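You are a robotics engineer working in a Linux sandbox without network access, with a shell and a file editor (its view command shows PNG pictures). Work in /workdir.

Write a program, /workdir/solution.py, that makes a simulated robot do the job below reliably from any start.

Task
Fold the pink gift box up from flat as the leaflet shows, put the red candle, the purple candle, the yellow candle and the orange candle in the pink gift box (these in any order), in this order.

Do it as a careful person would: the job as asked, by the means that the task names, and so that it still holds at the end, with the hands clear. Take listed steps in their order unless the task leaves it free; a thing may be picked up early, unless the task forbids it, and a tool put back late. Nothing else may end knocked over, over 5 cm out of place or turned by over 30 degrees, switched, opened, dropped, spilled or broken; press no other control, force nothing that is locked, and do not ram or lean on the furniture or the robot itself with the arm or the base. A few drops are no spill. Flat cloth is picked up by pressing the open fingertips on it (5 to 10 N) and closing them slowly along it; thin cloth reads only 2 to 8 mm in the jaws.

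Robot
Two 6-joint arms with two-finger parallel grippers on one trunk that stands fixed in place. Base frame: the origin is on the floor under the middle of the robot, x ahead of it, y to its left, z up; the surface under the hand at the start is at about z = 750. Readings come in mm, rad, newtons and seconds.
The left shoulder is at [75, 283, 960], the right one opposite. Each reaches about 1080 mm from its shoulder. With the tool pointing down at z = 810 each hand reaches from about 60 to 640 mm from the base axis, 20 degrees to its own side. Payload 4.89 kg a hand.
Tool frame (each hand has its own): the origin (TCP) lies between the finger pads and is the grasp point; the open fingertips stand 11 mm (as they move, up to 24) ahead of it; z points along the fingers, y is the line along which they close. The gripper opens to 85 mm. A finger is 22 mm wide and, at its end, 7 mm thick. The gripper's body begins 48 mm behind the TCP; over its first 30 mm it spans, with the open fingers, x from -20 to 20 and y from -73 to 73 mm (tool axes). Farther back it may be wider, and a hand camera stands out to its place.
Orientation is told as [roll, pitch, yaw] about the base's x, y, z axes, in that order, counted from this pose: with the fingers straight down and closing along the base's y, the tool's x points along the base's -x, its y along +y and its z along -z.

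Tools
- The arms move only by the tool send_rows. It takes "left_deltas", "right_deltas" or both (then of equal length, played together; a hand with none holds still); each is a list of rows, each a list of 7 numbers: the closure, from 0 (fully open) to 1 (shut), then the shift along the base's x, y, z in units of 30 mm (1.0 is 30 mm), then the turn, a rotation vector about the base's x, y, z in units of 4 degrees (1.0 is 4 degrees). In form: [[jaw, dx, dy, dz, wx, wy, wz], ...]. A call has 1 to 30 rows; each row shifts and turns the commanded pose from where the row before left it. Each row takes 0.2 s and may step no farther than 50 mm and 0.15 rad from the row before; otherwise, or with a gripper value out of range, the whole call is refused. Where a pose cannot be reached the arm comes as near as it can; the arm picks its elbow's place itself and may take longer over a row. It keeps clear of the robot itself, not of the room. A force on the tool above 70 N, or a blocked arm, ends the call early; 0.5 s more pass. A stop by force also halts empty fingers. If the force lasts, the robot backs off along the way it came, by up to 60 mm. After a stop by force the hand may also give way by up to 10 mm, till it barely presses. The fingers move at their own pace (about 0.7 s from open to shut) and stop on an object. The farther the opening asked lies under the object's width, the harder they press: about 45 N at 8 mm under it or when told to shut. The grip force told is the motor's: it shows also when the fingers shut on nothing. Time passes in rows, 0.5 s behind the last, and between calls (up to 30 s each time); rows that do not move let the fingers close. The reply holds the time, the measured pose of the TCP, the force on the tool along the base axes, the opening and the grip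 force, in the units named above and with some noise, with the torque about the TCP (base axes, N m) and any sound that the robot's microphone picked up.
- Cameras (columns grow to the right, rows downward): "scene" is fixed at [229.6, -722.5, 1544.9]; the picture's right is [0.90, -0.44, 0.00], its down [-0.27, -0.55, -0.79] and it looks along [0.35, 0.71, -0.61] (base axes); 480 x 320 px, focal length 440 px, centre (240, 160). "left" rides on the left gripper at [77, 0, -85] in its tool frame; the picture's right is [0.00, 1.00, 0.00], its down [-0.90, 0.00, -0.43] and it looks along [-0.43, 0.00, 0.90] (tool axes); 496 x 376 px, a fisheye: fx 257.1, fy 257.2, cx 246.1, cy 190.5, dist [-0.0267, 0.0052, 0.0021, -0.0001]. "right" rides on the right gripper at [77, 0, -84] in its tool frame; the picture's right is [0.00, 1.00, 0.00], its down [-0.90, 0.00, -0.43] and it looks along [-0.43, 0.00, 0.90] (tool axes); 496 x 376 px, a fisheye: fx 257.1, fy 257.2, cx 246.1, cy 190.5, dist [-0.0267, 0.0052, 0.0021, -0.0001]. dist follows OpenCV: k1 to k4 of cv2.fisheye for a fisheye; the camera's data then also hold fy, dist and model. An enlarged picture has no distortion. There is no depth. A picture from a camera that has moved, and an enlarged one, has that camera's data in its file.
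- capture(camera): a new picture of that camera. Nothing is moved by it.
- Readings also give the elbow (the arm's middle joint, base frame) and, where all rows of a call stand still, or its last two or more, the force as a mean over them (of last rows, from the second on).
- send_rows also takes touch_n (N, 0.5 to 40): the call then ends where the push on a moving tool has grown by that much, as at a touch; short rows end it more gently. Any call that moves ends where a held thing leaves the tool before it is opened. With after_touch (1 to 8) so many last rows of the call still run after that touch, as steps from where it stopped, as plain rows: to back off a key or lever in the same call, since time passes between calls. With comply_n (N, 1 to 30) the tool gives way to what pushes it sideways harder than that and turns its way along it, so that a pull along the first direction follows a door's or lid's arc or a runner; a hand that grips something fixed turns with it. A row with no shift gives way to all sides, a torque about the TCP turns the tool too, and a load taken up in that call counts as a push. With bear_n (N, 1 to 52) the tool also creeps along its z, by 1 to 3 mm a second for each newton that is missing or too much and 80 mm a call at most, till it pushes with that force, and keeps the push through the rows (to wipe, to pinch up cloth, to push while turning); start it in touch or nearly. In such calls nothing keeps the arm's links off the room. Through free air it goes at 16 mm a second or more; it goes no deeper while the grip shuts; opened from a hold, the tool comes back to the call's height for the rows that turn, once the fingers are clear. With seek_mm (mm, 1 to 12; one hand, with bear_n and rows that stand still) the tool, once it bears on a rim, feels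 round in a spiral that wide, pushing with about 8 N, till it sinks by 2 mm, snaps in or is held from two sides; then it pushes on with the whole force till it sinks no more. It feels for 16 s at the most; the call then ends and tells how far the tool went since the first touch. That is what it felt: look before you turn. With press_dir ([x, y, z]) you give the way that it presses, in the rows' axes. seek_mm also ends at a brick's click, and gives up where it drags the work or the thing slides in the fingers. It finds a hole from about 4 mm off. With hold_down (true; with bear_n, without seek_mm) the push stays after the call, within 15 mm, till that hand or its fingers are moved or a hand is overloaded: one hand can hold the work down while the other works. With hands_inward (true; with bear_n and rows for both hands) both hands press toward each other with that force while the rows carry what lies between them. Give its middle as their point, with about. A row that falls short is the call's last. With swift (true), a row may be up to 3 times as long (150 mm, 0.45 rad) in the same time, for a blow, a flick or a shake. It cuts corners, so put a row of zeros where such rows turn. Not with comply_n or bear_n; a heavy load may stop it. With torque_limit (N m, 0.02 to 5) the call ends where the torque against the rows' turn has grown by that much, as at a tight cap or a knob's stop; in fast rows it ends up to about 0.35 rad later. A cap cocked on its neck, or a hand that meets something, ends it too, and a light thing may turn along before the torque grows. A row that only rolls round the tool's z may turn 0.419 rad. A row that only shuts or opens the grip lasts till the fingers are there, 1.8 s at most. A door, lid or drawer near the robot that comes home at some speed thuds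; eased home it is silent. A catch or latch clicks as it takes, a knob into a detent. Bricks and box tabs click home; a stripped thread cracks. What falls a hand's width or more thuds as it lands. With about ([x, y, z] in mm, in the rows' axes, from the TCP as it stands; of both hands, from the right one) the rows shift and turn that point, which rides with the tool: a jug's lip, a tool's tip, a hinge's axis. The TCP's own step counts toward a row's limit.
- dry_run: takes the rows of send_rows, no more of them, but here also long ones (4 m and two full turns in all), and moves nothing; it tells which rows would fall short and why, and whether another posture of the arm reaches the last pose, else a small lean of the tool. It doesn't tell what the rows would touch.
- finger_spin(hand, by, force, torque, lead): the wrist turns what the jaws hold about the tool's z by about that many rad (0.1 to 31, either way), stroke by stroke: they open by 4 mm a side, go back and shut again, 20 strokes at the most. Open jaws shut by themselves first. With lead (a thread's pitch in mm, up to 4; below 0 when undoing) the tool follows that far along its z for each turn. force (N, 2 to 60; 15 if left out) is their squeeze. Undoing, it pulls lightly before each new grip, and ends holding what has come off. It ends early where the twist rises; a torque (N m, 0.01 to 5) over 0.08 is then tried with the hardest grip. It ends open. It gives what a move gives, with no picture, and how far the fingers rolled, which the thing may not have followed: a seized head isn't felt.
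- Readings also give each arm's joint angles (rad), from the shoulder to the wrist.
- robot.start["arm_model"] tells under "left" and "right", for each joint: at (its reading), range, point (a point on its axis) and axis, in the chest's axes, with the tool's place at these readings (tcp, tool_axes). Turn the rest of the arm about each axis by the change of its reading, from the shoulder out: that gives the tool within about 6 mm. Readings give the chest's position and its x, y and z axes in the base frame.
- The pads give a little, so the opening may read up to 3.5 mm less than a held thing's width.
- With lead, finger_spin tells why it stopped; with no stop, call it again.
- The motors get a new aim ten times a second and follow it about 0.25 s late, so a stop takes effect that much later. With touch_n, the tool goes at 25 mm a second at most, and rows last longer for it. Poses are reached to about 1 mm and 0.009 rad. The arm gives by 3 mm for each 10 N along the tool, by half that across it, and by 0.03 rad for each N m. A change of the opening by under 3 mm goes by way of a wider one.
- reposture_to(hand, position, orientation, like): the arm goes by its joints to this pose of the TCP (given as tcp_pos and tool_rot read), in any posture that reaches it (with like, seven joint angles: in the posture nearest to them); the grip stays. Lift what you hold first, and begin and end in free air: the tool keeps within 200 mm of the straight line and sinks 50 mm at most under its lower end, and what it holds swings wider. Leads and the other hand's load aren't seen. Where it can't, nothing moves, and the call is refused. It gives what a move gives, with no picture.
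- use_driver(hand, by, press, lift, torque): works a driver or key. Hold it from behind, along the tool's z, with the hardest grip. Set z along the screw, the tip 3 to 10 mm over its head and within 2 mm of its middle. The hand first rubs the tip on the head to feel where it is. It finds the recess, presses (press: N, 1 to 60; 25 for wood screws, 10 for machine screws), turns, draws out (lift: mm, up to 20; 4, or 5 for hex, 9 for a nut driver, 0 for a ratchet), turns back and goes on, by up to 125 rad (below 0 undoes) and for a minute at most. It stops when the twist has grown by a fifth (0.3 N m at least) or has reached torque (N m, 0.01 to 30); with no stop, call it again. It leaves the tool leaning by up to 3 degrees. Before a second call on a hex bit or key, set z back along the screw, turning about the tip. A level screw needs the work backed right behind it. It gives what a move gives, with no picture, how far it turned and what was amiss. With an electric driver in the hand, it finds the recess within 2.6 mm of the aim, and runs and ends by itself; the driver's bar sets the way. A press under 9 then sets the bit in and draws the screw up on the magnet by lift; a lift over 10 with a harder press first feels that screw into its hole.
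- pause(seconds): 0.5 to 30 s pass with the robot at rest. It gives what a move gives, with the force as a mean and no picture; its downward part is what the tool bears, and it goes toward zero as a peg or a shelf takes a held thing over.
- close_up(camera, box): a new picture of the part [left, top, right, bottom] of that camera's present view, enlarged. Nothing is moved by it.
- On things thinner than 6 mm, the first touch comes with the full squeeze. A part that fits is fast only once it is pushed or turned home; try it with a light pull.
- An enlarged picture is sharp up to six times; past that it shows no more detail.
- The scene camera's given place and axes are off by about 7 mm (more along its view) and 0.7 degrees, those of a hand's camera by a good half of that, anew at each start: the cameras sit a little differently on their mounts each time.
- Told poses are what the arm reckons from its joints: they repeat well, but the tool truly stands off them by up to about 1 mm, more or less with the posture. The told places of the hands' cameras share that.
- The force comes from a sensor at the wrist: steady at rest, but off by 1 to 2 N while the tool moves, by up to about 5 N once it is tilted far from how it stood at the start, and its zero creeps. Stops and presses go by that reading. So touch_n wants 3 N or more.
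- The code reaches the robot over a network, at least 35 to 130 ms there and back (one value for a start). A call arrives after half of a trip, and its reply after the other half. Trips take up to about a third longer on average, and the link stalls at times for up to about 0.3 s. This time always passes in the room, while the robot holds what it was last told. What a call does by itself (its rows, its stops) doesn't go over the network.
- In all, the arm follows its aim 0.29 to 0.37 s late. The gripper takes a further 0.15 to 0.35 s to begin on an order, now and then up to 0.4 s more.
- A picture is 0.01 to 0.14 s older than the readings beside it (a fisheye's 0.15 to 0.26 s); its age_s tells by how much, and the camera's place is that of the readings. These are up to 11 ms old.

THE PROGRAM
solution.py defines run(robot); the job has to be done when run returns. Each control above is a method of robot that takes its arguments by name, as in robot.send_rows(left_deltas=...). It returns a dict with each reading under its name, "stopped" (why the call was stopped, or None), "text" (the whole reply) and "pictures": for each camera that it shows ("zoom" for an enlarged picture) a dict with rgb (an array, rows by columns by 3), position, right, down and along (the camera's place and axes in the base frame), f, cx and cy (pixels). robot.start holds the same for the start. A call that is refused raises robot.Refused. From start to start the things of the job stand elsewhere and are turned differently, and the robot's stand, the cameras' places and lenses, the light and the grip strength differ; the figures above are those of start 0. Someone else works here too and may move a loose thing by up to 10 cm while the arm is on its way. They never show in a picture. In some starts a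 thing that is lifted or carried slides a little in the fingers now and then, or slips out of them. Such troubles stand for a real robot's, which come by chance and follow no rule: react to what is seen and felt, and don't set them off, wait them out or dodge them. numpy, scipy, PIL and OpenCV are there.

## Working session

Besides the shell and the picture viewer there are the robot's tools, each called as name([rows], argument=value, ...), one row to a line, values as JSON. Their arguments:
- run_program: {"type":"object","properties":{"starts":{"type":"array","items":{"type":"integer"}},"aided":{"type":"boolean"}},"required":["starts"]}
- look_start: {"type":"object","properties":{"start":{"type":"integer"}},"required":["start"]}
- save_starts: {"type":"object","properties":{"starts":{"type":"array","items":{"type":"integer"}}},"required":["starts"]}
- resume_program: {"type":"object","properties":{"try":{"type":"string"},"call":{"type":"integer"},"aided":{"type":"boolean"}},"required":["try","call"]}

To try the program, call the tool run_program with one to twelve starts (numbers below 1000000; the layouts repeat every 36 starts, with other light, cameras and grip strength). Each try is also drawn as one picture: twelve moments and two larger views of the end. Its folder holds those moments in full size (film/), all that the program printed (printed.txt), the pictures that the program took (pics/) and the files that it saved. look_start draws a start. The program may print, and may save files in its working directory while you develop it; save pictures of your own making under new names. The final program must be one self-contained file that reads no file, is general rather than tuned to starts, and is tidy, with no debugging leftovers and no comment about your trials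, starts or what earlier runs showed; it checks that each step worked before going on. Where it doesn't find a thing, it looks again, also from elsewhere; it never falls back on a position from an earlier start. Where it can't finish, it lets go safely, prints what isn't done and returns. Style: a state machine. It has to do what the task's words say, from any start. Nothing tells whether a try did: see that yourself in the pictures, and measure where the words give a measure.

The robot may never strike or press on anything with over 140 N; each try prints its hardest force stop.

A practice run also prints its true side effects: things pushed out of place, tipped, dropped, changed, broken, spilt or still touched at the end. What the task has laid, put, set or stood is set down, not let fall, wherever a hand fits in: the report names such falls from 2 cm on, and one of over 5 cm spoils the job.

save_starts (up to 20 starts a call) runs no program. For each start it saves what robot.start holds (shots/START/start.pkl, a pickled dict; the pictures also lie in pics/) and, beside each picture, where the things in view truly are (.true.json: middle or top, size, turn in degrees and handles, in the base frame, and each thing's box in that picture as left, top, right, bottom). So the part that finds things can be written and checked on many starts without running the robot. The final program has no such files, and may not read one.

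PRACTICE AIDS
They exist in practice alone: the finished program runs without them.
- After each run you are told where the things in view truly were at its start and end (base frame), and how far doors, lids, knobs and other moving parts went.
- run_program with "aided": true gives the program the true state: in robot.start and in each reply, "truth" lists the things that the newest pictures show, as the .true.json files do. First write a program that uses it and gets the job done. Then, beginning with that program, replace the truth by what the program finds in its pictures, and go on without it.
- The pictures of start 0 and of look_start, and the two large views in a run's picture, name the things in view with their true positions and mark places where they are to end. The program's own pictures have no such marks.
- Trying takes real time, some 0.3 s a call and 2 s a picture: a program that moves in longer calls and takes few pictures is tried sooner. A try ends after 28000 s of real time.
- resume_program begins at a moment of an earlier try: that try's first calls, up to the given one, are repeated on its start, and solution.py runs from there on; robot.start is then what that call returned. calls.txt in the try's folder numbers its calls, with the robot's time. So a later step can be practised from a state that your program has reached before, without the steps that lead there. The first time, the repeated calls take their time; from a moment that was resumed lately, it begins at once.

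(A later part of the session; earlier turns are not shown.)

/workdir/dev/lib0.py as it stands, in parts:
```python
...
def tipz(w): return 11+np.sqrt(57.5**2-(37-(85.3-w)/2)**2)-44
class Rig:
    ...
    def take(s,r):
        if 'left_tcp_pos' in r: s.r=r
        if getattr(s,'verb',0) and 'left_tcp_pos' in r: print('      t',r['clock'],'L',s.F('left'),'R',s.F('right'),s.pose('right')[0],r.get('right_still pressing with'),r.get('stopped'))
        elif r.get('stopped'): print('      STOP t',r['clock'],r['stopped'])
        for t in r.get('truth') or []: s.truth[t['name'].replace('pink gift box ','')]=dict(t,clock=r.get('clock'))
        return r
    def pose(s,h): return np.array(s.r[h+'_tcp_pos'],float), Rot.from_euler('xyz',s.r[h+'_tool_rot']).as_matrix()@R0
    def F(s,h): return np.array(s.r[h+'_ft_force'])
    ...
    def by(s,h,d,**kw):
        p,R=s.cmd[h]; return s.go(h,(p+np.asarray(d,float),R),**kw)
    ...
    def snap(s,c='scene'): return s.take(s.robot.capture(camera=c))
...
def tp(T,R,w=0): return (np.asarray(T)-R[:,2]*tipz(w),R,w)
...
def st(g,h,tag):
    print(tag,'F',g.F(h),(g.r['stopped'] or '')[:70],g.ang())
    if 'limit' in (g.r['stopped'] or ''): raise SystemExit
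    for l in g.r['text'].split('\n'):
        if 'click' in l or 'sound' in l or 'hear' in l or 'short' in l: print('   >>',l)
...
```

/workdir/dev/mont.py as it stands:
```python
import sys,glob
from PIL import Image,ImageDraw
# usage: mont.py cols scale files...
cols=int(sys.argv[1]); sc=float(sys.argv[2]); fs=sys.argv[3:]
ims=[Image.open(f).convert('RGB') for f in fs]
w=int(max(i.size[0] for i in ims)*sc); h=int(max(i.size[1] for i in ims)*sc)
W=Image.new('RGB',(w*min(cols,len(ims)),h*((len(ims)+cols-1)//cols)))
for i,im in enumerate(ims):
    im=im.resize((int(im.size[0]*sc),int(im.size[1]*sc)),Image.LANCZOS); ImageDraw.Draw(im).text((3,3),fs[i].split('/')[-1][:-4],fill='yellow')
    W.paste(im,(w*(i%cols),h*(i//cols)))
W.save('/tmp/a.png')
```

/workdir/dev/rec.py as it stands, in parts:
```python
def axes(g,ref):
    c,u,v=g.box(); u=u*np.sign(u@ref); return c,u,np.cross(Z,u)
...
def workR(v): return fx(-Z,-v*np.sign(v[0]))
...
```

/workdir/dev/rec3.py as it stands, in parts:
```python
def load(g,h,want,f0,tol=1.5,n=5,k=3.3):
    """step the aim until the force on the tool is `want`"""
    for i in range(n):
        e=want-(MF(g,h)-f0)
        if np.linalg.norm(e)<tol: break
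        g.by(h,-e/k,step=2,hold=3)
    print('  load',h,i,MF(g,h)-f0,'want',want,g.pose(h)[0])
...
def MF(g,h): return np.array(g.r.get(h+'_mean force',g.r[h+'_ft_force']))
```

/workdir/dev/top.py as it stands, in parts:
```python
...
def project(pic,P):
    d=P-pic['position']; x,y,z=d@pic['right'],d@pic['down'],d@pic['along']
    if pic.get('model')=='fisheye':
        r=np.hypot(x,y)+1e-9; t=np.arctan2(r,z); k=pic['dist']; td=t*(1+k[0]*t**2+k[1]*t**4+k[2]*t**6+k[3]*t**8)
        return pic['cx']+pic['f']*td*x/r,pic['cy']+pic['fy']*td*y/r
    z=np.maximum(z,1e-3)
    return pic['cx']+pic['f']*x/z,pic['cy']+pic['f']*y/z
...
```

```bash
cd /workdir; tail -16 runs/035_start3/calls.txt | tr '\n' ';'; python3 dev/mont.py 3 1.2 $(ls runs/035_start3/pics/*.png | tail -3)
python3 - <<'EOF'
s=open('dev/lib0.py').read()
s=s.replace("        if getattr(s,'verb',0)","""        for k,v in r.items():
            if ('sound' in k or 'hear' in k or 'micro' in k) and v: print('      SOUND',k,v)
        for l in (r.get('text') or '').split('\\n'):
            if 'click' in l or 'thud' in l: print('      >>',l[:200])
        if getattr(s,'verb',0)""")
open('dev/lib0.py','w').write(s)
EOF
cat > dev/e20.py <<'EOF'
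def run(robot):
    g=Rig(robot); g.jaw={'left':1-31/85,'right':1}; g.snap('right'); h='left'; H='right'; ref=np.array([0,1.,0]); c,u,v=axes(g,ref)
    o=c+98.3*u; R2=workR(v)
    Q=lambda x,z,w:tp(o+(x+w/2)*u+z*Z,R2,w)
    def go(tag,way,**k):
        for i in range(3):
            r=g.go(h,way,**k)
            if not r['stopped']: break
            way=way[-1:]
        st(g,h,tag); p,R=g.pose(h); w=g.r['left_gripper_width']; print('     pad x %.1f tip z %.1f w %.1f grip %.1f'%((p-o)@u-w/2,p[2]-750-tipz(w),w,g.r['left_grasp_force']),g.F(H))
    go('sq',[tp(o+(2-w/2)*u+5.5*Z,R2,w) for w in (26,22,18,14,10)]+[tp(o-3*u+5.5*Z,R2,10)[:2]+(0,)],hold=3)
    go('open',[Q(-3.4-10,6,20)],hold=2); g.by(h,66*Z,step=20)
    for du in (-5,):
        g.go(h,tp(o+du*u+66*Z,R2),hold=3); f0=MF(g,h)
        for z in (56,54,52,50,48): go('z%d'%z,[tp(o+du*u+z*Z,R2)],hold=2,step=2)
    g.by(h,80*Z,step=15); st(g,h,'end'); g.snap('right'); g.snap('left')
EOF
cat dev/lib0.py dev/rec.py dev/rec2.py dev/rec3.py dev/e20.py > solution.py
```

```text
108 205.6 s capture;109 205.7 s capture;110 207.9 s send_rows;111 210.2 s send_rows;112 210.2 s capture;113 211.7 s send_rows;114 214.0 s send_rows;115 215.4 s send_rows;116 217.7 s send_rows;117 219.5 s send_rows;118 221.0 s send_rows;119 221.0 s capture;120 222.7 s send_rows;121 224.5 s send_rows;122 224.6 s capture;123 224.6 s capture;
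```

View /tmp/a.png

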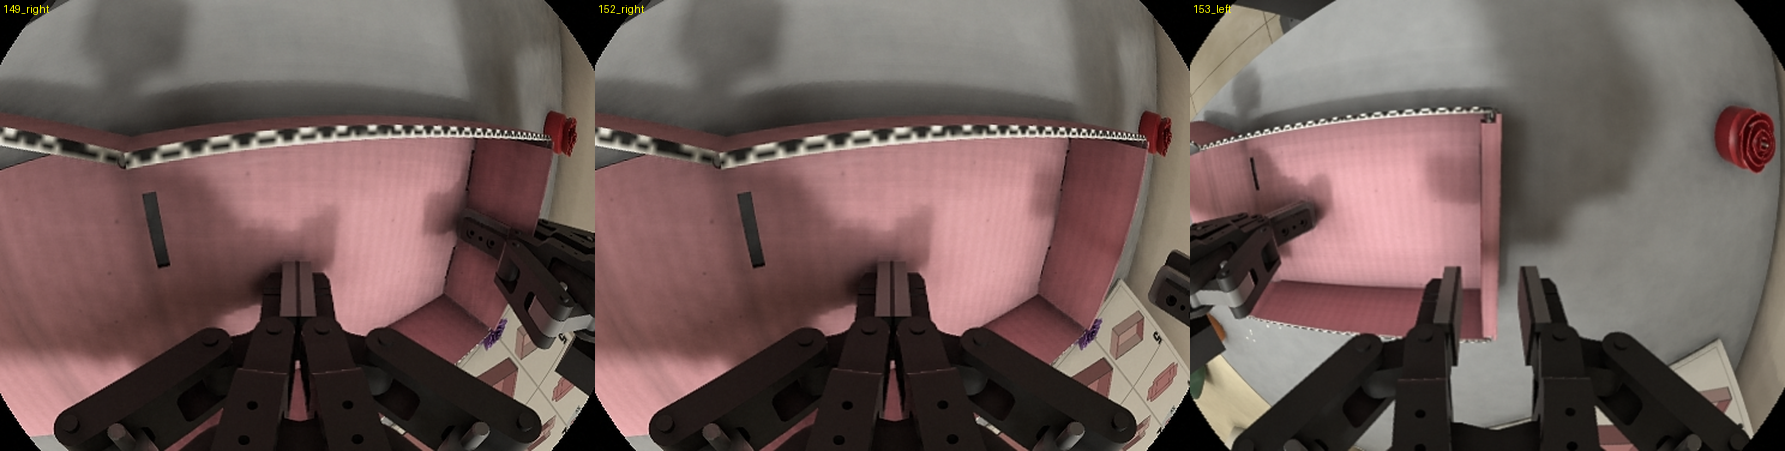

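resume_program(try="035_start3", call=112, aided=true)

```text
start 3: the program ran to its end; ended at 226 s after 13 calls; force stops 0; side effects: gift box is still touched; picture: runs/036_start3/film.png
truly, at the start (base frame, mm): pink gift box middle [496.0, 197.0, 751.0], turned -110.0 degrees; red candle middle [525.0, 496.0, 769.0], turned -157.0 degrees; pink gift box inside top [500.0, 195.0, 753.0], turned -110.0 degrees; purple candle middle [725.0, 350.0, 769.0], turned 96.0 degrees; yellow candle middle [408.0, -153.0, 769.0], turned 86.0 degrees; orange candle middle [556.0, -116.0, 769.0], turned -178.0 degrees; pink gift box left front ear middle [451.0, 345.0, 751.0], turned to 0.0 degrees (shut 90.0, open 0.0); pink gift box left outer wall middle [538.0, 314.0, 751.0], turned to 0.0 degrees (shut 90.0, open 0.0); pink gift box left wall top middle [548.0, 342.0, 751.0], turned to 0.0 degrees (shut 90.0, open 0.0); pink gift box left inner wall middle [558.0, 370.0, 751.0], turned to 0.0 degrees (shut 90.0, open 0.0); pink gift box front wall middle [408.0, 228.0, 751.0], turned to 0.0 degrees (shut 90.0, open 0.0); pink gift box right back ear middle [541.0, 49.0, 751.0], turned to 0.0 degrees (shut 90.0, open 0.0); pink gift box right inner wall middle [434.0, 23.0, 751.0], turned to 0.0 degrees (shut 90.0, open 0.0); pink gift box right wall top middle [444.0, 51.0, 751.0], turned to 0.0 degrees (shut 90.0, open 0.0); pink gift box right outer wall middle [454.0, 79.0, 751.0], turned to 0.0 degrees (shut 90.0, open 0.0); pink gift box left back ear middle [624.0, 283.0, 751.0], turned to 0.0 degrees (shut 90.0, open 0.0)
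truly, at the end (base frame, mm): pink gift box middle [496.0, 197.0, 751.0], turned -109.0 degrees; red candle middle [525.0, 496.0, 769.0], turned -157.0 degrees; pink gift box inside top [499.0, 195.0, 753.0], turned -109.0 degrees; purple candle middle [725.0, 350.0, 769.0], turned 96.0 degrees; yellow candle middle [408.0, -153.0, 769.0], turned 86.0 degrees; orange candle middle [556.0, -116.0, 769.0], turned -178.0 degrees; pink gift box right outer wall middle [455.0, 79.0, 752.0], turned to 0.8 degrees (shut 90.0, open 0.0); pink gift box front wall middle [431.0, 219.0, 778.0], turned to 86.5 degrees (shut 90.0, open 0.0); pink gift box back wall middle [560.0, 174.0, 778.0], turned to 85.9 degrees (shut 90.0, open 0.0); pink gift box left wall top middle [527.0, 287.0, 805.0], turned to 86.0 degrees (shut 90.0, open 0.0); pink gift box right back ear middle [525.0, 55.0, 776.0], turned to -12.2 degrees (shut 90.0, open 0.0); pink gift box right front ear middle [381.0, 107.0, 776.0], turned to -21.9 degrees (shut 90.0, open 0.0); pink gift box right wall top middle [445.0, 50.0, 752.0], turned to -0.0 degrees (shut 90.0, open 0.0); pink gift box left inner wall middle [526.0, 283.0, 779.0], turned to 93.2 degrees (shut 90.0, open 0.0); pink gift box left outer wall middle [528.0, 290.0, 778.0], turned to 89.4 degrees (shut 90.0, open 0.0); pink gift box left back ear middle [563.0, 274.0, 779.0], turned to 89.5 degrees (shut 90.0, open 0.0)
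truly, parts that move: pink gift box left front ear turns from 90 (shut) to 0 (open) degrees: 0 at the start, 0 to 89.6 on the way, 89.5 at the end; pink gift box left outer wall turns from 90 (shut) to 0 (open) degrees: 0 at the start, 0 to 90 on the way, 89.4 at the end; pink gift box left wall top turns from 90 (shut) to 0 (open) degrees: 0 at the start, 0 to 97.8 on the way, 86 at the end; pink gift box left inner wall turns from 90 (shut) to 0 (open) degrees: 0 at the start, 0 to 110.4 on the way, 93.2 at the end; pink gift box front wall turns from 90 (shut) to 0 (open) degrees: 0 at the start, 0 to 86.5 on the way, 86.5 at the end; pink gift box right back ear turns from 90 (shut) to 0 (open) degrees: 0 at the start, -12.2 to 0 on the way, -12.2 at the end; pink gift box right inner wall turns from 90 (shut) to 0 (open) degrees: 0 at the start, 0 to 0 on the way, 0 at the end; pink gift box right wall top turns from 90 (shut) to 0 (open) degrees: 0 at the start, 0 to 0 on the way, -0 at the end
sq F [-2.6  1.1 -0.8]  box [495.0, 197.0, 751.0] -109.0 t0 | bw=86 fw=86.5 lfe=89.6 liw=110.4 low=90 lwt=69.7 rbe=-12.2 rfe=-21.9
     pad x -7.5 tip z 3.6 w 9.2 grip 21.7 [-1.7 -2.  37.1]
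open F [-0.2 -0.3 -0.1]  box [495.0, 197.0, 751.0] -109.0 t0 | bw=86 fw=86.5 lfe=89.6 liw=102 low=89.6 lwt=77.1 rbe=-12.2 rfe=-21.9
     pad x -13.2 tip z 6.1 w 20.4 grip 0.0 [-1.5 -1.6 36.6]
      SOUND heard click, click
      >> heard: click, click
z56 F [-0.7  0.3  2.3]  box [495.0, 197.0, 751.0] -109.0 t0 | bw=86 fw=86.5 lfe=89.5 liw=98.4 low=89.5 lwt=80.7 rbe=-12.2 rfe=-21.9
   >> heard: click, click
     pad x -5.2 tip z 56.5 w 0.0 grip 21.1 [-1.1 -1.4 36.4]
z54 F [-0.7  0.2  5.9]  box [495.0, 197.0, 751.0] -109.0 t0 | bw=85.9 fw=86.5 lfe=89.5 liw=98.4 low=89.5 lwt=80.7 rbe=-12.2 rfe=-21.9
     pad x -5.3 tip z 56.3 w 0.0 grip 20.7 [-1.1 -1.5 36.5]
z52 F [-2.1  0.7 11. ]  box [495.0, 197.0, 751.0] -109.0 t0 | bw=85.9 fw=86.5 lfe=89.6 liw=98.4 low=89.5 lwt=80.7 rbe=-12.2 rfe=-21.9
     pad x -5.3 tip z 56.2 w 0.0 grip 21.1 [-0.7 -1.2 36.2]
z50 F [-2.4  0.4 13.7]  box [496.0, 197.0, 751.0] -109.0 t0 | bw=85.9 fw=86.5 lfe=89.5 liw=97.3 low=89.5 lwt=81.8 rbe=-12.2 rfe=-21.9
     pad x -5.3 tip z 56.0 w 0.0 grip 20.7 [-0.7 -1.1 36. ]
z48 F [-4.3 -2.1 18.5]  box [496.0, 197.0, 751.0] -109.0 t0 | bw=85.9 fw=86.5 lfe=89.5 liw=93.5 low=89.4 lwt=85.7 rbe=-12.2 rfe=-21.9
     pad x -5.2 tip z 55.6 w 0.0 grip 20.7 [-0.3 -0.6 35.6]
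end F [ 0.  -0.5 -0.9]  box [496.0, 197.0, 751.0] -109.0 t0 | bw=85.9 fw=86.5 lfe=89.5 liw=93.2 low=89.4 lwt=86 rbe=-12.2 rfe=-21.9
```

```bash
cd /workdir; python3 - <<'EOF'
import pickle,json,numpy as np,glob
np.set_printoptions(precision=0,suppress=True,linewidth=200)
for s in range(36):
    st=pickle.load(open(f'shots/{s}/start.pkl','rb'))
    T={}
    for f in glob.glob(f'shots/{s}/pics/*.true.json'):
        for t in json.load(open(f))['things']: T[t['name']]=t
    b=T.get('pink gift box',{})
    print(s,'L',np.array(st['left_tcp_pos']),'R',np.array(st['right_tcp_pos']),'rot',np.round(st['left_tool_rot'][2],1),np.round(st['right_tool_rot'][2],1),'box',np.array(b.get('centre',[0,0])[:2]),b.get('yaw'),*[np.array(T[c+' candle']['centre'][:2]) if c+' candle' in T else '--' for c in ('red','purple','yellow','orange')])
print(st.keys())
print(st['arm_model']['right'])
EOF
```

```text
0 L [ 453.  329. 1002.] R [ 555.  -77. 1089.] rot 0.0 0.0 box [643. 216.] -74.0 [525. 426.] [805. 287.] [737. -83.] [649. -91.]
1 L [620. -39. 997.] R [ 315. -787. 1032.] rot 0.0 0.0 box [ 695. -394.] -107.0 [ 648. -190.] [ 733. -149.] [ 574. -643.] [ 418. -614.]
2 L [ 559.  -32. 1071.] R [ 459. -626. 1047.] rot 0.0 0.0 box [ 822. -457.] -139.0 [1006. -243.] [ 867. -182.] [ 486. -486.] [ 572. -563.]
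3 L [ 447.  338. 1066.] R [ 559.  -40. 1079.] rot 0.0 -0.0 box [496. 197.] -110.0 [525. 496.] [725. 350.] [ 408. -153.] [ 556. -116.]
4 L [ 560.  -18. 1043.] R [ 378. -530. 1034.] rot 0.0 0.0 box [ 729. -473.] 59.0 [ 782. -187.] [1031. -297.] [ 481. -621.] [ 392. -534.]
5 L [505. 404. 998.] R [ 560.  -12. 1066.] rot 0.0 0.0 box [645. 246.] 125.0 [517. 518.] [613. 446.] [ 551. -102.] [ 624. -126.]
6 L [ 424.  366. 1027.] R [ 611.  -77. 1020.] rot -0.0 -0.0 box [598. 263.] -92.0 [516. 489.] [749. 429.] [533. -81.] [ 635. -108.]
7 L [ 561.   -2. 1065.] R [ 411. -493. 1077.] rot 0.0 -0.0 box [ 758. -351.] 12.0 [ 894. -155.] [ 813. -108.] [ 497. -491.] [ 523. -593.]
8 L [ 556.  -68. 1084.] R [ 434. -674. 1020.] rot 0.0 0.0 box [ 725. -434.] -119.0 [ 775. -188.] [ 898. -199.] [ 462. -414.] [ 497. -622.]
9 L [ 423.  367. 1019.] R [ 554.  -79. 1073.] rot -0.0 0.0 box [640. 218.] -140.0 [718. 435.] [592. 433.] [ 586. -109.] [ 794. -101.]
10 L [ 398.  395. 1065.] R [ 594.  -17. 1008.] rot 0.0 0.0 box [649. 156.] -62.0 [525. 483.] [673. 487.] [536. -81.] [823. -35.]
11 L [470. -63. 996.] R [ 461. -648. 1065.] rot 0.0 0.0 box [ 667. -354.] 54.0 [ 873. -170.] [ 924. -265.] [ 449. -502.] [ 500. -633.]
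12 L [ 558.   51. 1065.] R [ 484. -423. 1026.] rot 0.0 0.0 box [ 777. -337.] 81.0 [885. -87.] [ 929. -156.] [ 549. -329.] [ 609. -530.]
13 L [ 558.   57. 1050.] R [ 569. -494.  998.] rot 0.0 0.0 box [ 762. -348.] 85.0 [809. -82.] [ 954. -139.] [ 533. -488.] [ 514. -373.]
14 L [ 556.  -73. 1042.] R [ 424. -569. 1027.] rot 0.0 0.0 box [ 718. -355.] 54.0 [1091. -240.] [ 943. -284.] [ 488. -454.] [ 424. -509.]
15 L [ 519.  385. 1054.] R [ 592. -127. 1013.] rot 0.0 0.0 box [694. 160.] 108.0 [565. 456.] [733. 462.] [ 782. -169.] [516. -15.]
16 L [ 363.  427. 1013.] R [ 560.    0. 1061.] rot 0.0 -0.0 box [694. 287.] 75.0 [578. 568.] [775. 550.] [562.  48.] [796. -17.]
17 L [660.  62. 996.] R [ 538. -589. 1011.] rot 0.0 0.0 box [ 773. -295.] -119.0 [1094. -236.] [1018. -278.] [ 576. -356.] [ 572. -626.]
18 L [454. 564. 986.] R [ 561.   -5. 1015.] rot 0.0 0.0 box [720. 367.] 88.0 [575. 497.] [645. 599.] [524.  25.] [614. 174.]
19 L [ 326.  456. 1052.] R [ 466.   90. 1001.] rot 0.0 -0.0 box [438. 204.] 74.0 [400. 568.] [499. 612.] [560.  -6.] [470.   1.]
20 L [ 561.  -16. 1087.] R [ 443. -635. 1052.] rot 0.0 0.0 box [ 710. -443.] -125.0 [ 830. -181.] [ 964. -358.] [ 554. -394.] [ 503. -635.]
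21 L [ 560.  -29. 1031.] R [ 488. -605. 1066.] rot 0.0 0.0 box [ 648. -342.] 30.0 [ 859. -126.] [ 934. -364.] [ 409. -531.] [ 605. -624.]
22 L [ 502.  506. 1004.] R [560.  34. 999.] rot 0.0 0.0 box [790. 341.] 96.0 [926. 596.] [694. 590.] [679. -66.] [763. -29.]
23 L [ 560.  -20. 1070.] R [ 499. -524. 1040.] rot 0.0 0.0 box [ 696. -357.] -64.0 [815. -91.] [ 966. -111.] [ 483. -374.] [ 553. -557.]
24 L [ 319.  399. 1086.] R [ 317. -790. 1019.] rot 0.0 0.0 box [ 676. -371.] 33.0 [ 842. -135.] [ 917. -197.] [ 423. -588.] [ 553. -600.]
25 L [560. -30. 987.] R [ 381. -483. 1004.] rot 0.0 0.0 box [ 681. -402.] -86.0 [ 893. -191.] [ 992. -352.] [ 429. -519.] [ 503. -604.]
26 L [ 321.  423. 1029.] R [ 593. -542. 1052.] rot 0.0 -0.0 box [ 798. -347.] 98.0 [836. -84.] [952. -96.] [ 472. -493.] [ 559. -538.]
27 L [466. 448. 994.] R [655. -88. 986.] rot 0.0 0.0 box [571. 190.] -72.0 [514. 501.] [711. 501.] [774. -22.] [548. -42.]
28 L [ 451.  500. 1070.] R [ 560.   15. 1086.] rot 0.0 -0.0 box [675. 322.] 158.0 [570. 516.] [771. 515.] [870. -37.] [610.  32.]
29 L [560.   0. 988.] R [ 378. -540. 1018.] rot 0.0 0.0 box [ 766. -413.] -108.0 [840. -95.] [1018. -234.] [ 531. -480.] [ 653. -631.]
30 L [ 560.  -33. 1072.] R [ 386. -548. 1088.] rot 0.0 0.0 box [ 684. -412.] -142.0 [ 986. -303.] [ 813. -109.] [ 696. -622.] [ 436. -439.]
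31 L [ 397.  396. 1086.] R [ 560.   -2. 1068.] rot 0.0 0.0 box [463. 237.] 108.0 [609. 416.] [574. 550.] [452. -77.] [ 574. -101.]
32 L [ 646.   39. 1001.] R [ 553. -523. 1072.] rot 0.0 0.0 box [ 746. -281.] -137.0 [1018. -160.] [889. -65.] [ 591. -548.] [ 509. -506.]
33 L [645.  38. 983.] R [ 510. -585. 1087.] rot -0.0 -0.0 box [ 803. -337.] -138.0 [ 802. -130.] [873. -80.] [ 521. -494.] [ 795. -559.]
34 L [ 429.  360. 1089.] R [644. -38. 986.] rot -0.0 -0.0 box [769. 160.] 89.0 [654. 438.] [816. 487.] [605.  73.] [731. -93.]
35 L [ 425.  488. 1026.] R [ 561.   -3. 1042.] rot 0.0 0.0 box [652. 252.] 52.0 [499. 469.] [593. 545.] [725.  19.] [823.  54.]
dict_keys(['stopped', 'text', 'clock', 'left_tcp_pos', 'left_tool_rot', 'left_ft_force', 'left_moment', 'left_gripper_width', 'left_grasp_force', 'left_joint angles', 'left_elbow', 'right_tcp_pos', 'right_tool_rot', 'right_ft_force', 'right_moment', 'right_gripper_width', 'right_grasp_force', 'right_joint angles', 'right_elbow', 'chest position', 'chest axes', 'pictures', 'arm_model'])
{'at': [0.48695, 0.366, 0.0, 1.39277, 1.75929, 1.5701, 0.4873], 'range': [[-2.96706, 2.96706], [-1.65806, 1.95477], [0.0, 0.0], [0.03491, 2.86234], [-1.15192, 4.76475], [-2.96706, 2.96706], [-3.05433, 3.05433]], 'point': [[60.0, -420.0, 0.0], [-4.6, -298.0, 0.0], [-4.6, -298.0, 0.0], [191.1, -342.6, 396.9], [531.5, -162.4, 323.6], [472.0, -50.2, 323.6], [560.4, -3.3, 223.7]], 'axis': [[0.0, 0.0, 1.0], [-0.468, 0.8837, 0.0], [0.0, 0.0, 0.0], [-0.468, 0.8837, 0.0], [0.468, -0.8837, 0.0], [-0.8837, -0.468, -0.0005], [0.0002, 0.0008, -1.0]], 'slides': [False, False, False, False, False, False, False], 'tcp': [560.4, -3.2, 81.6], 'tool_axes': [[-1.0, 0.0003, -0.0002], [0.0003, 1.0, 0.0008], [0.0002, 0.0008, -1.0]]}
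```

```bash
cd /workdir; python3 dev/mont.py 6 0.66 $(for s in 1 2 14 18 19 22 24 28; do ls shots/$s/pics/*scene.png shots/$s/pics/*left.png shots/$s/pics/*right.png; done)
```

```text
(no output)
```

View /tmp/a.png

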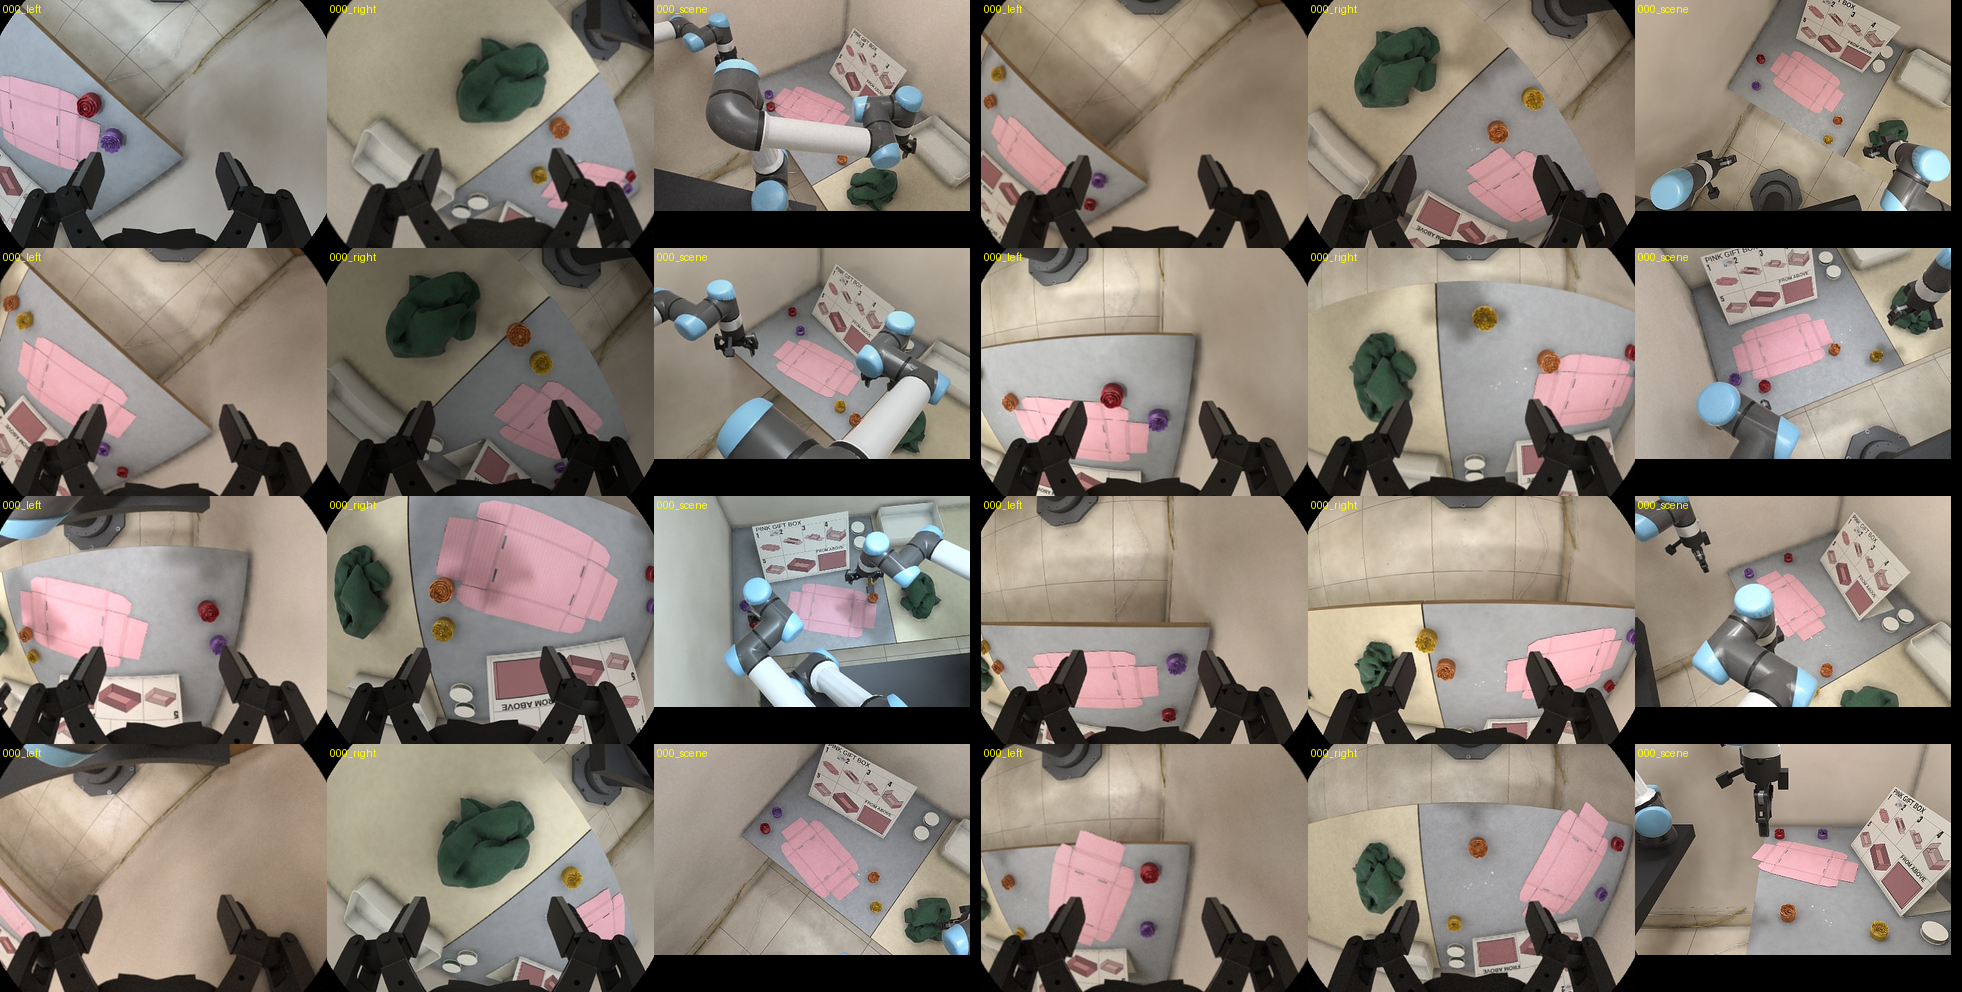

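```bash
cd /workdir; cat > dev/data.py <<'EOF'
import pickle,json,glob,numpy as np
def load(s):
    st=pickle.load(open(f'/workdir/shots/{s}/start.pkl','rb')); T={}
    for f in glob.glob(f'/workdir/shots/{s}/pics/*.true.json'):
        for t in json.load(open(f))['things']: T[t['name'].replace('pink gift box ','')]=t
    return st,T
EOF
python3 - <<'EOF'
import sys; sys.path.insert(0,'dev')
import numpy as np,cv2
from data import load
from top import project
np.set_printoptions(precision=2,suppress=True,linewidth=200)
S={}
for s in range(36):
    st,T=load(s); b=T['pink gift box']; a=np.radians(b['yaw']); u=np.array([np.cos(a),np.sin(a),0]); v=np.array([-u[1],u[0],0]); c=np.array(b['centre'])
    for cam,pic in st['pictures'].items():
        im=pic['rgb'].astype(float)+4; H,W=im.shape[:2]
        def col(P):
            x,y=project(pic,np.array(P)); ok=(x>0)&(x<W-1)&(y>0)&(y<H-1)
            if cam!='scene': ok&=(y<220)&(np.hypot(x-246,y-190)<260)
            if ok.sum()<.6*len(x): return None
            L=np.log(im[y[ok].round().astype(int),x[ok].round().astype(int)])
            return np.array([np.median(L[:,1]),np.median(L[:,0]-L[:,1]),np.median(L[:,2]-L[:,1])])
        ring=[c+u*i+v*j for i in range(-120,121,20) for j in (-135,135)]
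        m=col(ring); p=col([c+u*i+v*j for i in range(-80,81,20) for j in range(-100,101,20)])
        if m is None or p is None or p[1]-m[1]<.15: continue
        k='s' if cam=='scene' else 'h'
        S.setdefault(k+' mat',[]).append(m); S.setdefault(k+' pink',[]).append(p-m)
        for n in ('red','purple','yellow','orange'):
            q=col([np.array(T[n+' candle']['centre'])+[i,j,5] for i in (-8,0,8) for j in (-8,0,8)])
            if q is not None: S.setdefault(k+' '+n,[]).append(q-m)
for k,v in sorted(S.items()):
    v=np.array(v); print('%-9s'%k,len(v),'p5',np.percentile(v,5,0),'p20',np.percentile(v,20,0),'med',np.median(v,0),'p80',np.percentile(v,80,0),'p95',np.percentile(v,95,0))
EOF
```

```text
h mat     17 p5 [ 5.01 -0.05 -0.03] p20 [ 5.1  -0.02 -0.03] med [ 5.12  0.   -0.01] p80 [5.21 0.01 0.01] p95 [5.22 0.03 0.03]
h orange  12 p5 [-1.04  0.49 -0.68] p20 [-0.88  0.52 -0.67] med [-0.72  0.56 -0.62] p80 [-0.6   0.59 -0.51] p95 [-0.56  0.61 -0.5 ]
h pink    17 p5 [0.03 0.23 0.04] p20 [0.04 0.27 0.04] med [0.07 0.28 0.04] p80 [0.1  0.28 0.04] p95 [0.12 0.28 0.05]
h purple  7 p5 [-1.6   0.38  0.54] p20 [-1.53  0.39  0.55] med [-1.39  0.45  0.6 ] p80 [-1.28  0.53  0.73] p95 [-1.28  0.55  0.75]
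h red     8 p5 [-2.3   1.05  0.03] p20 [-1.96  1.13  0.05] med [-1.83  1.17  0.07] p80 [-1.72  1.34  0.09] p95 [-1.62  1.61  0.16]
h yellow  11 p5 [-0.82  0.26 -1.44] p20 [-0.78  0.27 -1.4 ] med [-0.72  0.29 -1.3 ] p80 [-0.56  0.3  -1.1 ] p95 [-0.48  0.3  -1.07]
s mat     34 p5 [ 4.97 -0.04 -0.03] p20 [ 5.01 -0.02 -0.02] med [ 5.09  0.   -0.  ] p80 [5.15 0.03 0.01] p95 [5.21 0.08 0.06]
s orange  34 p5 [-1.01  0.14 -0.79] p20 [-0.82  0.48 -0.7 ] med [-0.66  0.55 -0.58] p80 [-0.53  0.59 -0.47] p95 [-0.32  0.67 -0.13]
s pink    34 p5 [0.04 0.22 0.03] p20 [0.06 0.26 0.03] med [0.09 0.28 0.04] p80 [0.13 0.29 0.04] p95 [0.15 0.3  0.04]
s purple  34 p5 [-1.53  0.04  0.04] p20 [-1.22  0.24  0.4 ] med [-1.01  0.33  0.49] p80 [-0.81  0.39  0.57] p95 [-0.72  0.41  0.61]
s red     34 p5 [-2.14  0.05 -0.05] p20 [-1.8   0.47  0.  ] med [-1.42  0.94  0.05] p80 [-1.02  1.2   0.09] p95 [-0.17  1.54  0.14]
s yellow  34 p5 [-0.87  0.01 -1.57] p20 [-0.68  0.2  -1.32] med [-0.43  0.25 -1.07] p80 [-0.23  0.3  -0.8 ] p95 [ 0.23  0.32 -0.03]
```

```bash
mkdir -p /workdir/src; cd /workdir; cat > src/a_base.py <<'EOF'
"""Fold the pink gift box from flat and put the four candles into it.

One hand pins the box to the table while the other folds it.  Lengths are in
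mm, angles in degrees, forces in N.  The box frame has u along the long walls,
v across them and z up from the table.
"""
import itertools

import cv2
import numpy as np
from scipy.optimize import least_squares
from scipy.spatial.transform import Rotation

TABLE = 750.0
X, Y, Z = np.eye(3)
HANDS = ("left", "right")

# The blank, measured between the middles of its creases.
CARD = 2.8
HALF_U, HALF_V = 98.3, 66.5
WALL = 53.4
EAR_U, EAR = 95.0, 60.0
STRIP, INNER = 6.8, 51.4
FLAP = 111.2

CANDLE_R, CANDLE_H = 24.0, 39.0
DESK_WIDTH = 740.0


# ------------------------------------------------------------------ geometry

def cos(deg):
    return np.cos(np.radians(deg))


def sin(deg):
    return np.sin(np.radians(deg))


def unit(a):
    return np.asarray(a, float) / np.linalg.norm(a)


def heading(deg):
    """The level unit vector at this angle from x."""
    return np.array([cos(deg), sin(deg), 0.0])


def bearing(a):
    return float(np.degrees(np.arctan2(a[1], a[0])))


def wrap(deg, period=360.0):
    return (deg + period / 2) % period - period / 2


def turn(axis, deg):
    return Rotation.from_rotvec(unit(axis) * np.radians(deg)).as_matrix()


def turn_between(start, end):
    """The rotation vector (degrees, base axes) from one orientation to another."""
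    return np.degrees(Rotation.from_matrix(end @ start.T).as_rotvec())


def tool_axes(camera_side, lean=0.0, toward=X):
    """Fingers down and the camera on one side; then the hand leans over."""
    upright = np.column_stack([camera_side, np.cross(-Z, camera_side), -Z])
    return turn(np.cross(Z, toward), lean) @ upright if lean else upright


class Frame:
    """A level frame whose origin lies on the table."""

    def __init__(self, x, y, yaw):
        self.origin = np.array([x, y, TABLE])
        self.yaw = float(yaw)
        self.u, self.v = heading(yaw), heading(yaw + 90)
        self.axes = np.column_stack([self.u, self.v, Z])

    def at(self, u, v, z=0.0):
        return self.origin + u * self.u + v * self.v + z * Z

    def out(self, local):
        return self.origin + np.asarray(local) @ self.axes.T

    def into(self, points):
        return (np.asarray(points) - self.origin) @ self.axes

    def moved(self, du=0.0, dv=0.0, dyaw=0.0):
        return Frame(*self.at(du, dv)[:2], self.yaw + dyaw)

    def __repr__(self):
        return "(%.1f, %.1f, %.1f deg)" % (*self.origin[:2], wrap(self.yaw))

EOF
cat > /tmp/t1.py <<'EOF'
import sys; sys.path.insert(0,'/workdir/dev')
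exec(open('/workdir/src/a_base.py').read())
from data import load
from top import project
import pickle
STEP=5
xs,ys=np.arange(0,1600,STEP),np.arange(-1300,1000,STEP)
G=np.stack([*np.meshgrid(xs,ys,indexing='ij'),np.full((len(xs),len(ys)),TABLE)],-1)
def tops(pic,G):
    im=np.log(cv2.GaussianBlur(pic['rgb'].astype('f'),(0,0),1)+4); x,y=project(pic,G); H,W=im.shape[:2]
    ok=(x>1)&(x<W-2)&(y>1)&(y<H-2)&((G-pic['position'])@pic['along']>1)
    t=cv2.remap(im,x.astype('f'),y.astype('f'),cv2.INTER_LINEAR)
    return t,ok
def fit(st,W=740):
    g=np.zeros(G.shape[:2]+(2,)); n=np.zeros(G.shape[:2])
    for cam,pic in st['pictures'].items():
        t,ok=tops(pic,G); rg=t[...,0]-t[...,1]; bg=t[...,2]-t[...,1]
        ok&=(t[...,1]>4.2)&(abs(rg-.04)<.17)&(bg<.12)&(bg>-.35)
        f=bg-rg
        w=cv2.GaussianBlur(ok.astype('f'),(0,0),2); f=cv2.GaussianBlur(f*ok,(0,0),2)/(w+1e-6); good=cv2.erode((w>.25).astype('u1'),np.ones((3,3)))>0
        d=np.stack(np.gradient(f),-1); g+=np.clip(d,-.05,.05)*good[...,None]; n+=good
    g=(g/np.maximum(n,1)[...,None]**.5).astype('f')
    best=(-1,)
    for yaw in np.arange(-80,80,1.):
        F=Frame(0,0,yaw); a,b=np.arange(100,1500,STEP),np.arange(-900,1100,STEP)
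        P=F.out(np.stack([*np.meshgrid(a,b,indexing='ij'),np.zeros((len(a),len(b)))],-1))
        q=cv2.remap(g,((P[...,1]-ys[0])/STEP).astype('f'),((P[...,0]-xs[0])/STEP).astype('f'),cv2.INTER_LINEAR)
        gu=np.cumsum(q@F.u[:2],1); gv=np.cumsum(q@F.v[:2],0); w=W//STEP; d=500//STEP
        side=gv[d:]-gv[:-d]
        sc=(gu[:-d,w:]-gu[:-d,:-w])-side[:,w:]+side[:,:-w]
        i,j=np.unravel_index(sc.argmax(),sc.shape)
        if sc[i,j]>best[0]: best=(sc[i,j],Frame(*F.at(a[i],b[j+w])[:2],yaw),side[i,j+w-30:j+w+30].argmin()-30,side[i,max(j-30,0):j+30].argmax()-30)
    return best
out=[]; D={}
for s in range(36):
    st,T=load(s); b=fit(st); F=b[1]; D[s]=(*F.origin[:2],F.yaw)
    bx=T['pink gift box']
    print(s,'%.1f'%b[0],F,b[2:],'box',F.into(bx['centre'])[:2].round(),wrap(bx['yaw']-F.yaw-90,180),*[F.into(T[c+' candle']['centre'])[:2].round() for c in ('red','purple','yellow','orange')],'L',F.into([60,420,0])[:2].round(),'R',F.into([60,-420,0])[:2].round())
    a,bb=np.arange(750,-100,-4),np.arange(100,-900,-4); P=F.out(np.stack([*np.meshgrid(a,bb,indexing='ij'),np.zeros((len(a),len(bb)))],-1))
    t,ok=tops(st['pictures']['scene'],P); im=((np.exp(t)-4)*ok[...,None]).clip(0,255).astype('u1')
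    cv2.rectangle(im,(25,12),(25+185,187),(0,255,0),1); cv2.line(im,(0,87),(250,87),(255,255,0),1); cv2.putText(im,str(s),(2,205),0,.6,(255,255,0),2); out.append(im)
pickle.dump(D,open('/workdir/dev/desks.pkl','wb'))
cv2.imwrite('/tmp/a.png',np.vstack([np.hstack(out[i:i+8]+[out[0]*0]*(8-len(out[i:i+8]))) for i in range(0,36,8)])[...,::-1])
EOF
python3 /tmp/t1.py | sed 's/np.int64//g'
```

```text
0 16.7 (450.0, 575.0, 0.0 deg) ((-1), (0)) box [ 193. -359.] 16.0 [  75. -149.] [ 355. -288.] [ 287. -658.] [ 199. -666.] L [-390. -155.] R [-390. -995.]
1 13.7 (788.4, 10.6, -45.0 deg) ((0), (0)) box [ 220. -352.] 28.0 [  43. -241.] [  74. -152.] [ 311. -614.] [ 180. -704.] L [-805. -226.] R [-211. -820.]
2 16.7 (887.4, -17.7, -45.0 deg) ((-2), (1)) box [ 264. -357.] -4.0 [243. -75.] [ 102. -131.] [  47. -615.] [ 163. -609.] L [-895. -276.] R [-301. -870.]
3 14.1 (350.0, 570.0, 0.0 deg) ((0), (0)) box [ 146. -373.] -20.0 [175. -74.] [ 375. -220.] [  58. -723.] [ 206. -686.] L [-290. -150.] R [-290. -990.]
4 14.6 (824.3, -24.5, -44.0 deg) ((-1), (0)) box [ 243. -389.] 13.0 [  82. -146.] [338. -52.] [ 167. -668.] [  43. -667.] L [-859. -211.] R [-275. -815.]
5 13.9 (445.0, 570.0, 0.0 deg) ((0), (0)) box [ 200. -324.] 35.0 [ 72. -52.] [ 168. -124.] [ 106. -672.] [ 179. -696.] L [-385. -150.] R [-385. -990.]
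6 11.2 (350.0, 570.0, 0.0 deg) ((-1), (0)) box [ 248. -307.] -2.0 [166. -81.] [ 399. -141.] [ 183. -651.] [ 285. -678.] L [-290. -150.] R [-290. -990.]
7 18.3 (788.4, 10.6, -45.0 deg) ((0), (1)) box [ 234. -277.] -33.0 [192. -42.] [101. -66.] [ 149. -561.] [ 239. -614.] L [-805. -226.] R [-211. -820.]
8 18.4 (795.5, 10.6, -45.0 deg) ((0), (1)) box [ 265. -364.] 16.0 [ 126. -155.] [221. -76.] [  64. -536.] [ 236. -658.] L [-810. -231.] R [-216. -825.]
9 18.7 (445.0, 570.0, 0.0 deg) ((0), (0)) box [ 195. -352.] -50.0 [ 273. -135.] [ 147. -137.] [ 141. -679.] [ 349. -671.] L [-385. -150.] R [-385. -990.]
10 16.9 (445.0, 565.0, 0.0 deg) ((-1), (0)) box [ 204. -409.] 28.0 [ 80. -82.] [228. -78.] [  91. -646.] [ 378. -600.] L [-385. -145.] R [-385. -985.]
11 17.8 (788.4, 10.6, -45.0 deg) ((0), (0)) box [ 172. -344.] 9.0 [188. -68.] [291. -99.] [ 122. -602.] [ 251. -659.] L [-805. -226.] R [-211. -820.]
12 15.9 (859.1, 88.4, -45.0 deg) ((0), (1)) box [ 243. -359.] 36.0 [ 142. -106.] [ 222. -123.] [  76. -514.] [ 260. -614.] L [-800. -331.] R [-206. -925.]
13 14.0 (859.1, 88.4, -45.0 deg) ((2), (0)) box [ 240. -377.] 40.0 [  85. -156.] [228. -94.] [ 177. -638.] [  82. -570.] L [-800. -331.] R [-206. -925.]
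14 16.0 (866.2, 88.4, -45.0 deg) ((1), (0)) box [ 209. -418.] 9.0 [391. -73.] [ 318. -209.] [ 116. -651.] [ 110. -735.] L [-805. -336.] R [-211. -930.]
15 15.5 (450.0, 570.0, 0.0 deg) ((-2), (0)) box [ 244. -410.] 18.0 [ 115. -114.] [ 283. -108.] [ 332. -739.] [  66. -585.] L [-390. -150.] R [-390. -990.]
16 16.5 (495.0, 625.0, 0.0 deg) ((1), (0)) box [ 199. -338.] -15.0 [ 83. -57.] [280. -75.] [  67. -577.] [ 301. -642.] L [-435. -205.] R [ -435. -1045.]
17 16.5 (894.5, 53.0, -45.0 deg) ((0), (0)) box [ 160. -332.] 16.0 [345. -63.] [ 321. -147.] [  64. -514.] [ 252. -708.] L [-850. -331.] R [-256. -925.]
18 14.7 (450.0, 665.0, 0.0 deg) ((1), (0)) box [ 270. -298.] -2.0 [ 125. -168.] [195. -66.] [  74. -640.] [ 164. -491.] L [-390. -245.] R [ -390. -1085.]
19 13.7 (250.0, 660.0, 0.0 deg) ((0), (1)) box [ 188. -456.] -16.0 [150. -92.] [249. -48.] [ 310. -666.] [ 220. -659.] L [-190. -240.] R [ -190. -1080.]
20 15.7 (852.1, 17.7, -45.0 deg) ((0), (0)) box [ 225. -426.] 10.0 [ 125. -156.] [ 345. -186.] [  80. -502.] [ 215. -708.] L [-845. -276.] R [-251. -870.]
21 15.8 (792.0, 14.1, -45.0 deg) ((-1), (0)) box [ 150. -354.] -15.0 [147. -52.] [ 368. -167.] [ 115. -656.] [ 319. -583.] L [-805. -231.] R [-211. -825.]
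22 15.2 (595.0, 665.0, 0.0 deg) ((-1), (0)) box [ 195. -324.] 6.0 [331. -69.] [ 99. -75.] [  84. -731.] [ 168. -694.] L [-535. -245.] R [ -535. -1085.]
23 15.8 (859.1, 81.3, -45.0 deg) ((1), (0)) box [ 195. -425.] 71.0 [  91. -153.] [212. -60.] [  56. -588.] [ 235. -668.] L [-805. -326.] R [-211. -920.]
24 14.4 (823.8, -17.7, -45.0 deg) ((1), (0)) box [ 145. -354.] -12.0 [ 96. -70.] [193. -61.] [ 120. -687.] [ 220. -603.] L [-850. -231.] R [-256. -825.]
25 11.3 (820.2, -14.1, -45.0 deg) ((0), (0)) box [ 176. -373.] 49.0 [177. -74.] [ 360. -117.] [  80. -634.] [ 193. -641.] L [-845. -231.] R [-251. -825.]
26 15.6 (873.3, 88.4, -45.0 deg) ((1), (-1)) box [ 255. -361.] 53.0 [  96. -148.] [186. -75.] [ 127. -695.] [ 221. -665.] L [-810. -341.] R [-216. -935.]
27 9.8 (455.0, 615.0, 0.0 deg) ((0), (0)) box [ 116. -425.] 18.0 [  59. -114.] [ 256. -114.] [ 319. -637.] [  93. -657.] L [-395. -195.] R [ -395. -1035.]
28 14.9 (500.0, 620.0, 0.0 deg) ((0), (0)) box [ 175. -298.] 68.0 [  70. -104.] [ 271. -105.] [ 370. -657.] [ 110. -588.] L [-440. -200.] R [ -440. -1040.]
29 13.8 (859.1, 81.3, -45.0 deg) ((1), (0)) box [ 284. -415.] 27.0 [ 111. -138.] [ 335. -111.] [ 165. -629.] [ 358. -649.] L [-805. -326.] R [-211. -920.]
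30 15.8 (781.2, 17.2, -44.0 deg) ((-2), (0)) box [ 228. -376.] -8.0 [370. -88.] [111. -69.] [ 383. -519.] [  69. -568.] L [-799. -211.] R [-215. -815.]
31 13.7 (295.0, 620.0, 0.0 deg) ((1), (-1)) box [ 168. -383.] 18.0 [ 314. -204.] [279. -70.] [ 157. -697.] [ 279. -721.] L [-235. -200.] R [ -235. -1040.]
32 18.7 (862.7, 84.9, -45.0 deg) ((-1), (0)) box [ 176. -341.] -2.0 [283. -63.] [125. -87.] [ 255. -640.] [ 168. -668.] L [-805. -331.] R [-211. -925.]
33 13.5 (891.0, 56.6, -45.0 deg) ((0), (1)) box [ 216. -340.] -3.0 [  69. -195.] [  84. -109.] [ 128. -651.] [ 367. -503.] L [-845. -331.] R [-251. -925.]
34 16.5 (500.0, 565.0, 0.0 deg) ((-1), (1)) box [ 269. -405.] -1.0 [ 154. -127.] [316. -78.] [ 105. -492.] [ 231. -658.] L [-440. -145.] R [-440. -985.]
35 15.7 (450.0, 620.0, 0.0 deg) ((1), (0)) box [ 202. -368.] -38.0 [  49. -151.] [143. -75.] [ 275. -601.] [ 373. -566.] L [-390. -200.] R [ -390. -1040.]
```

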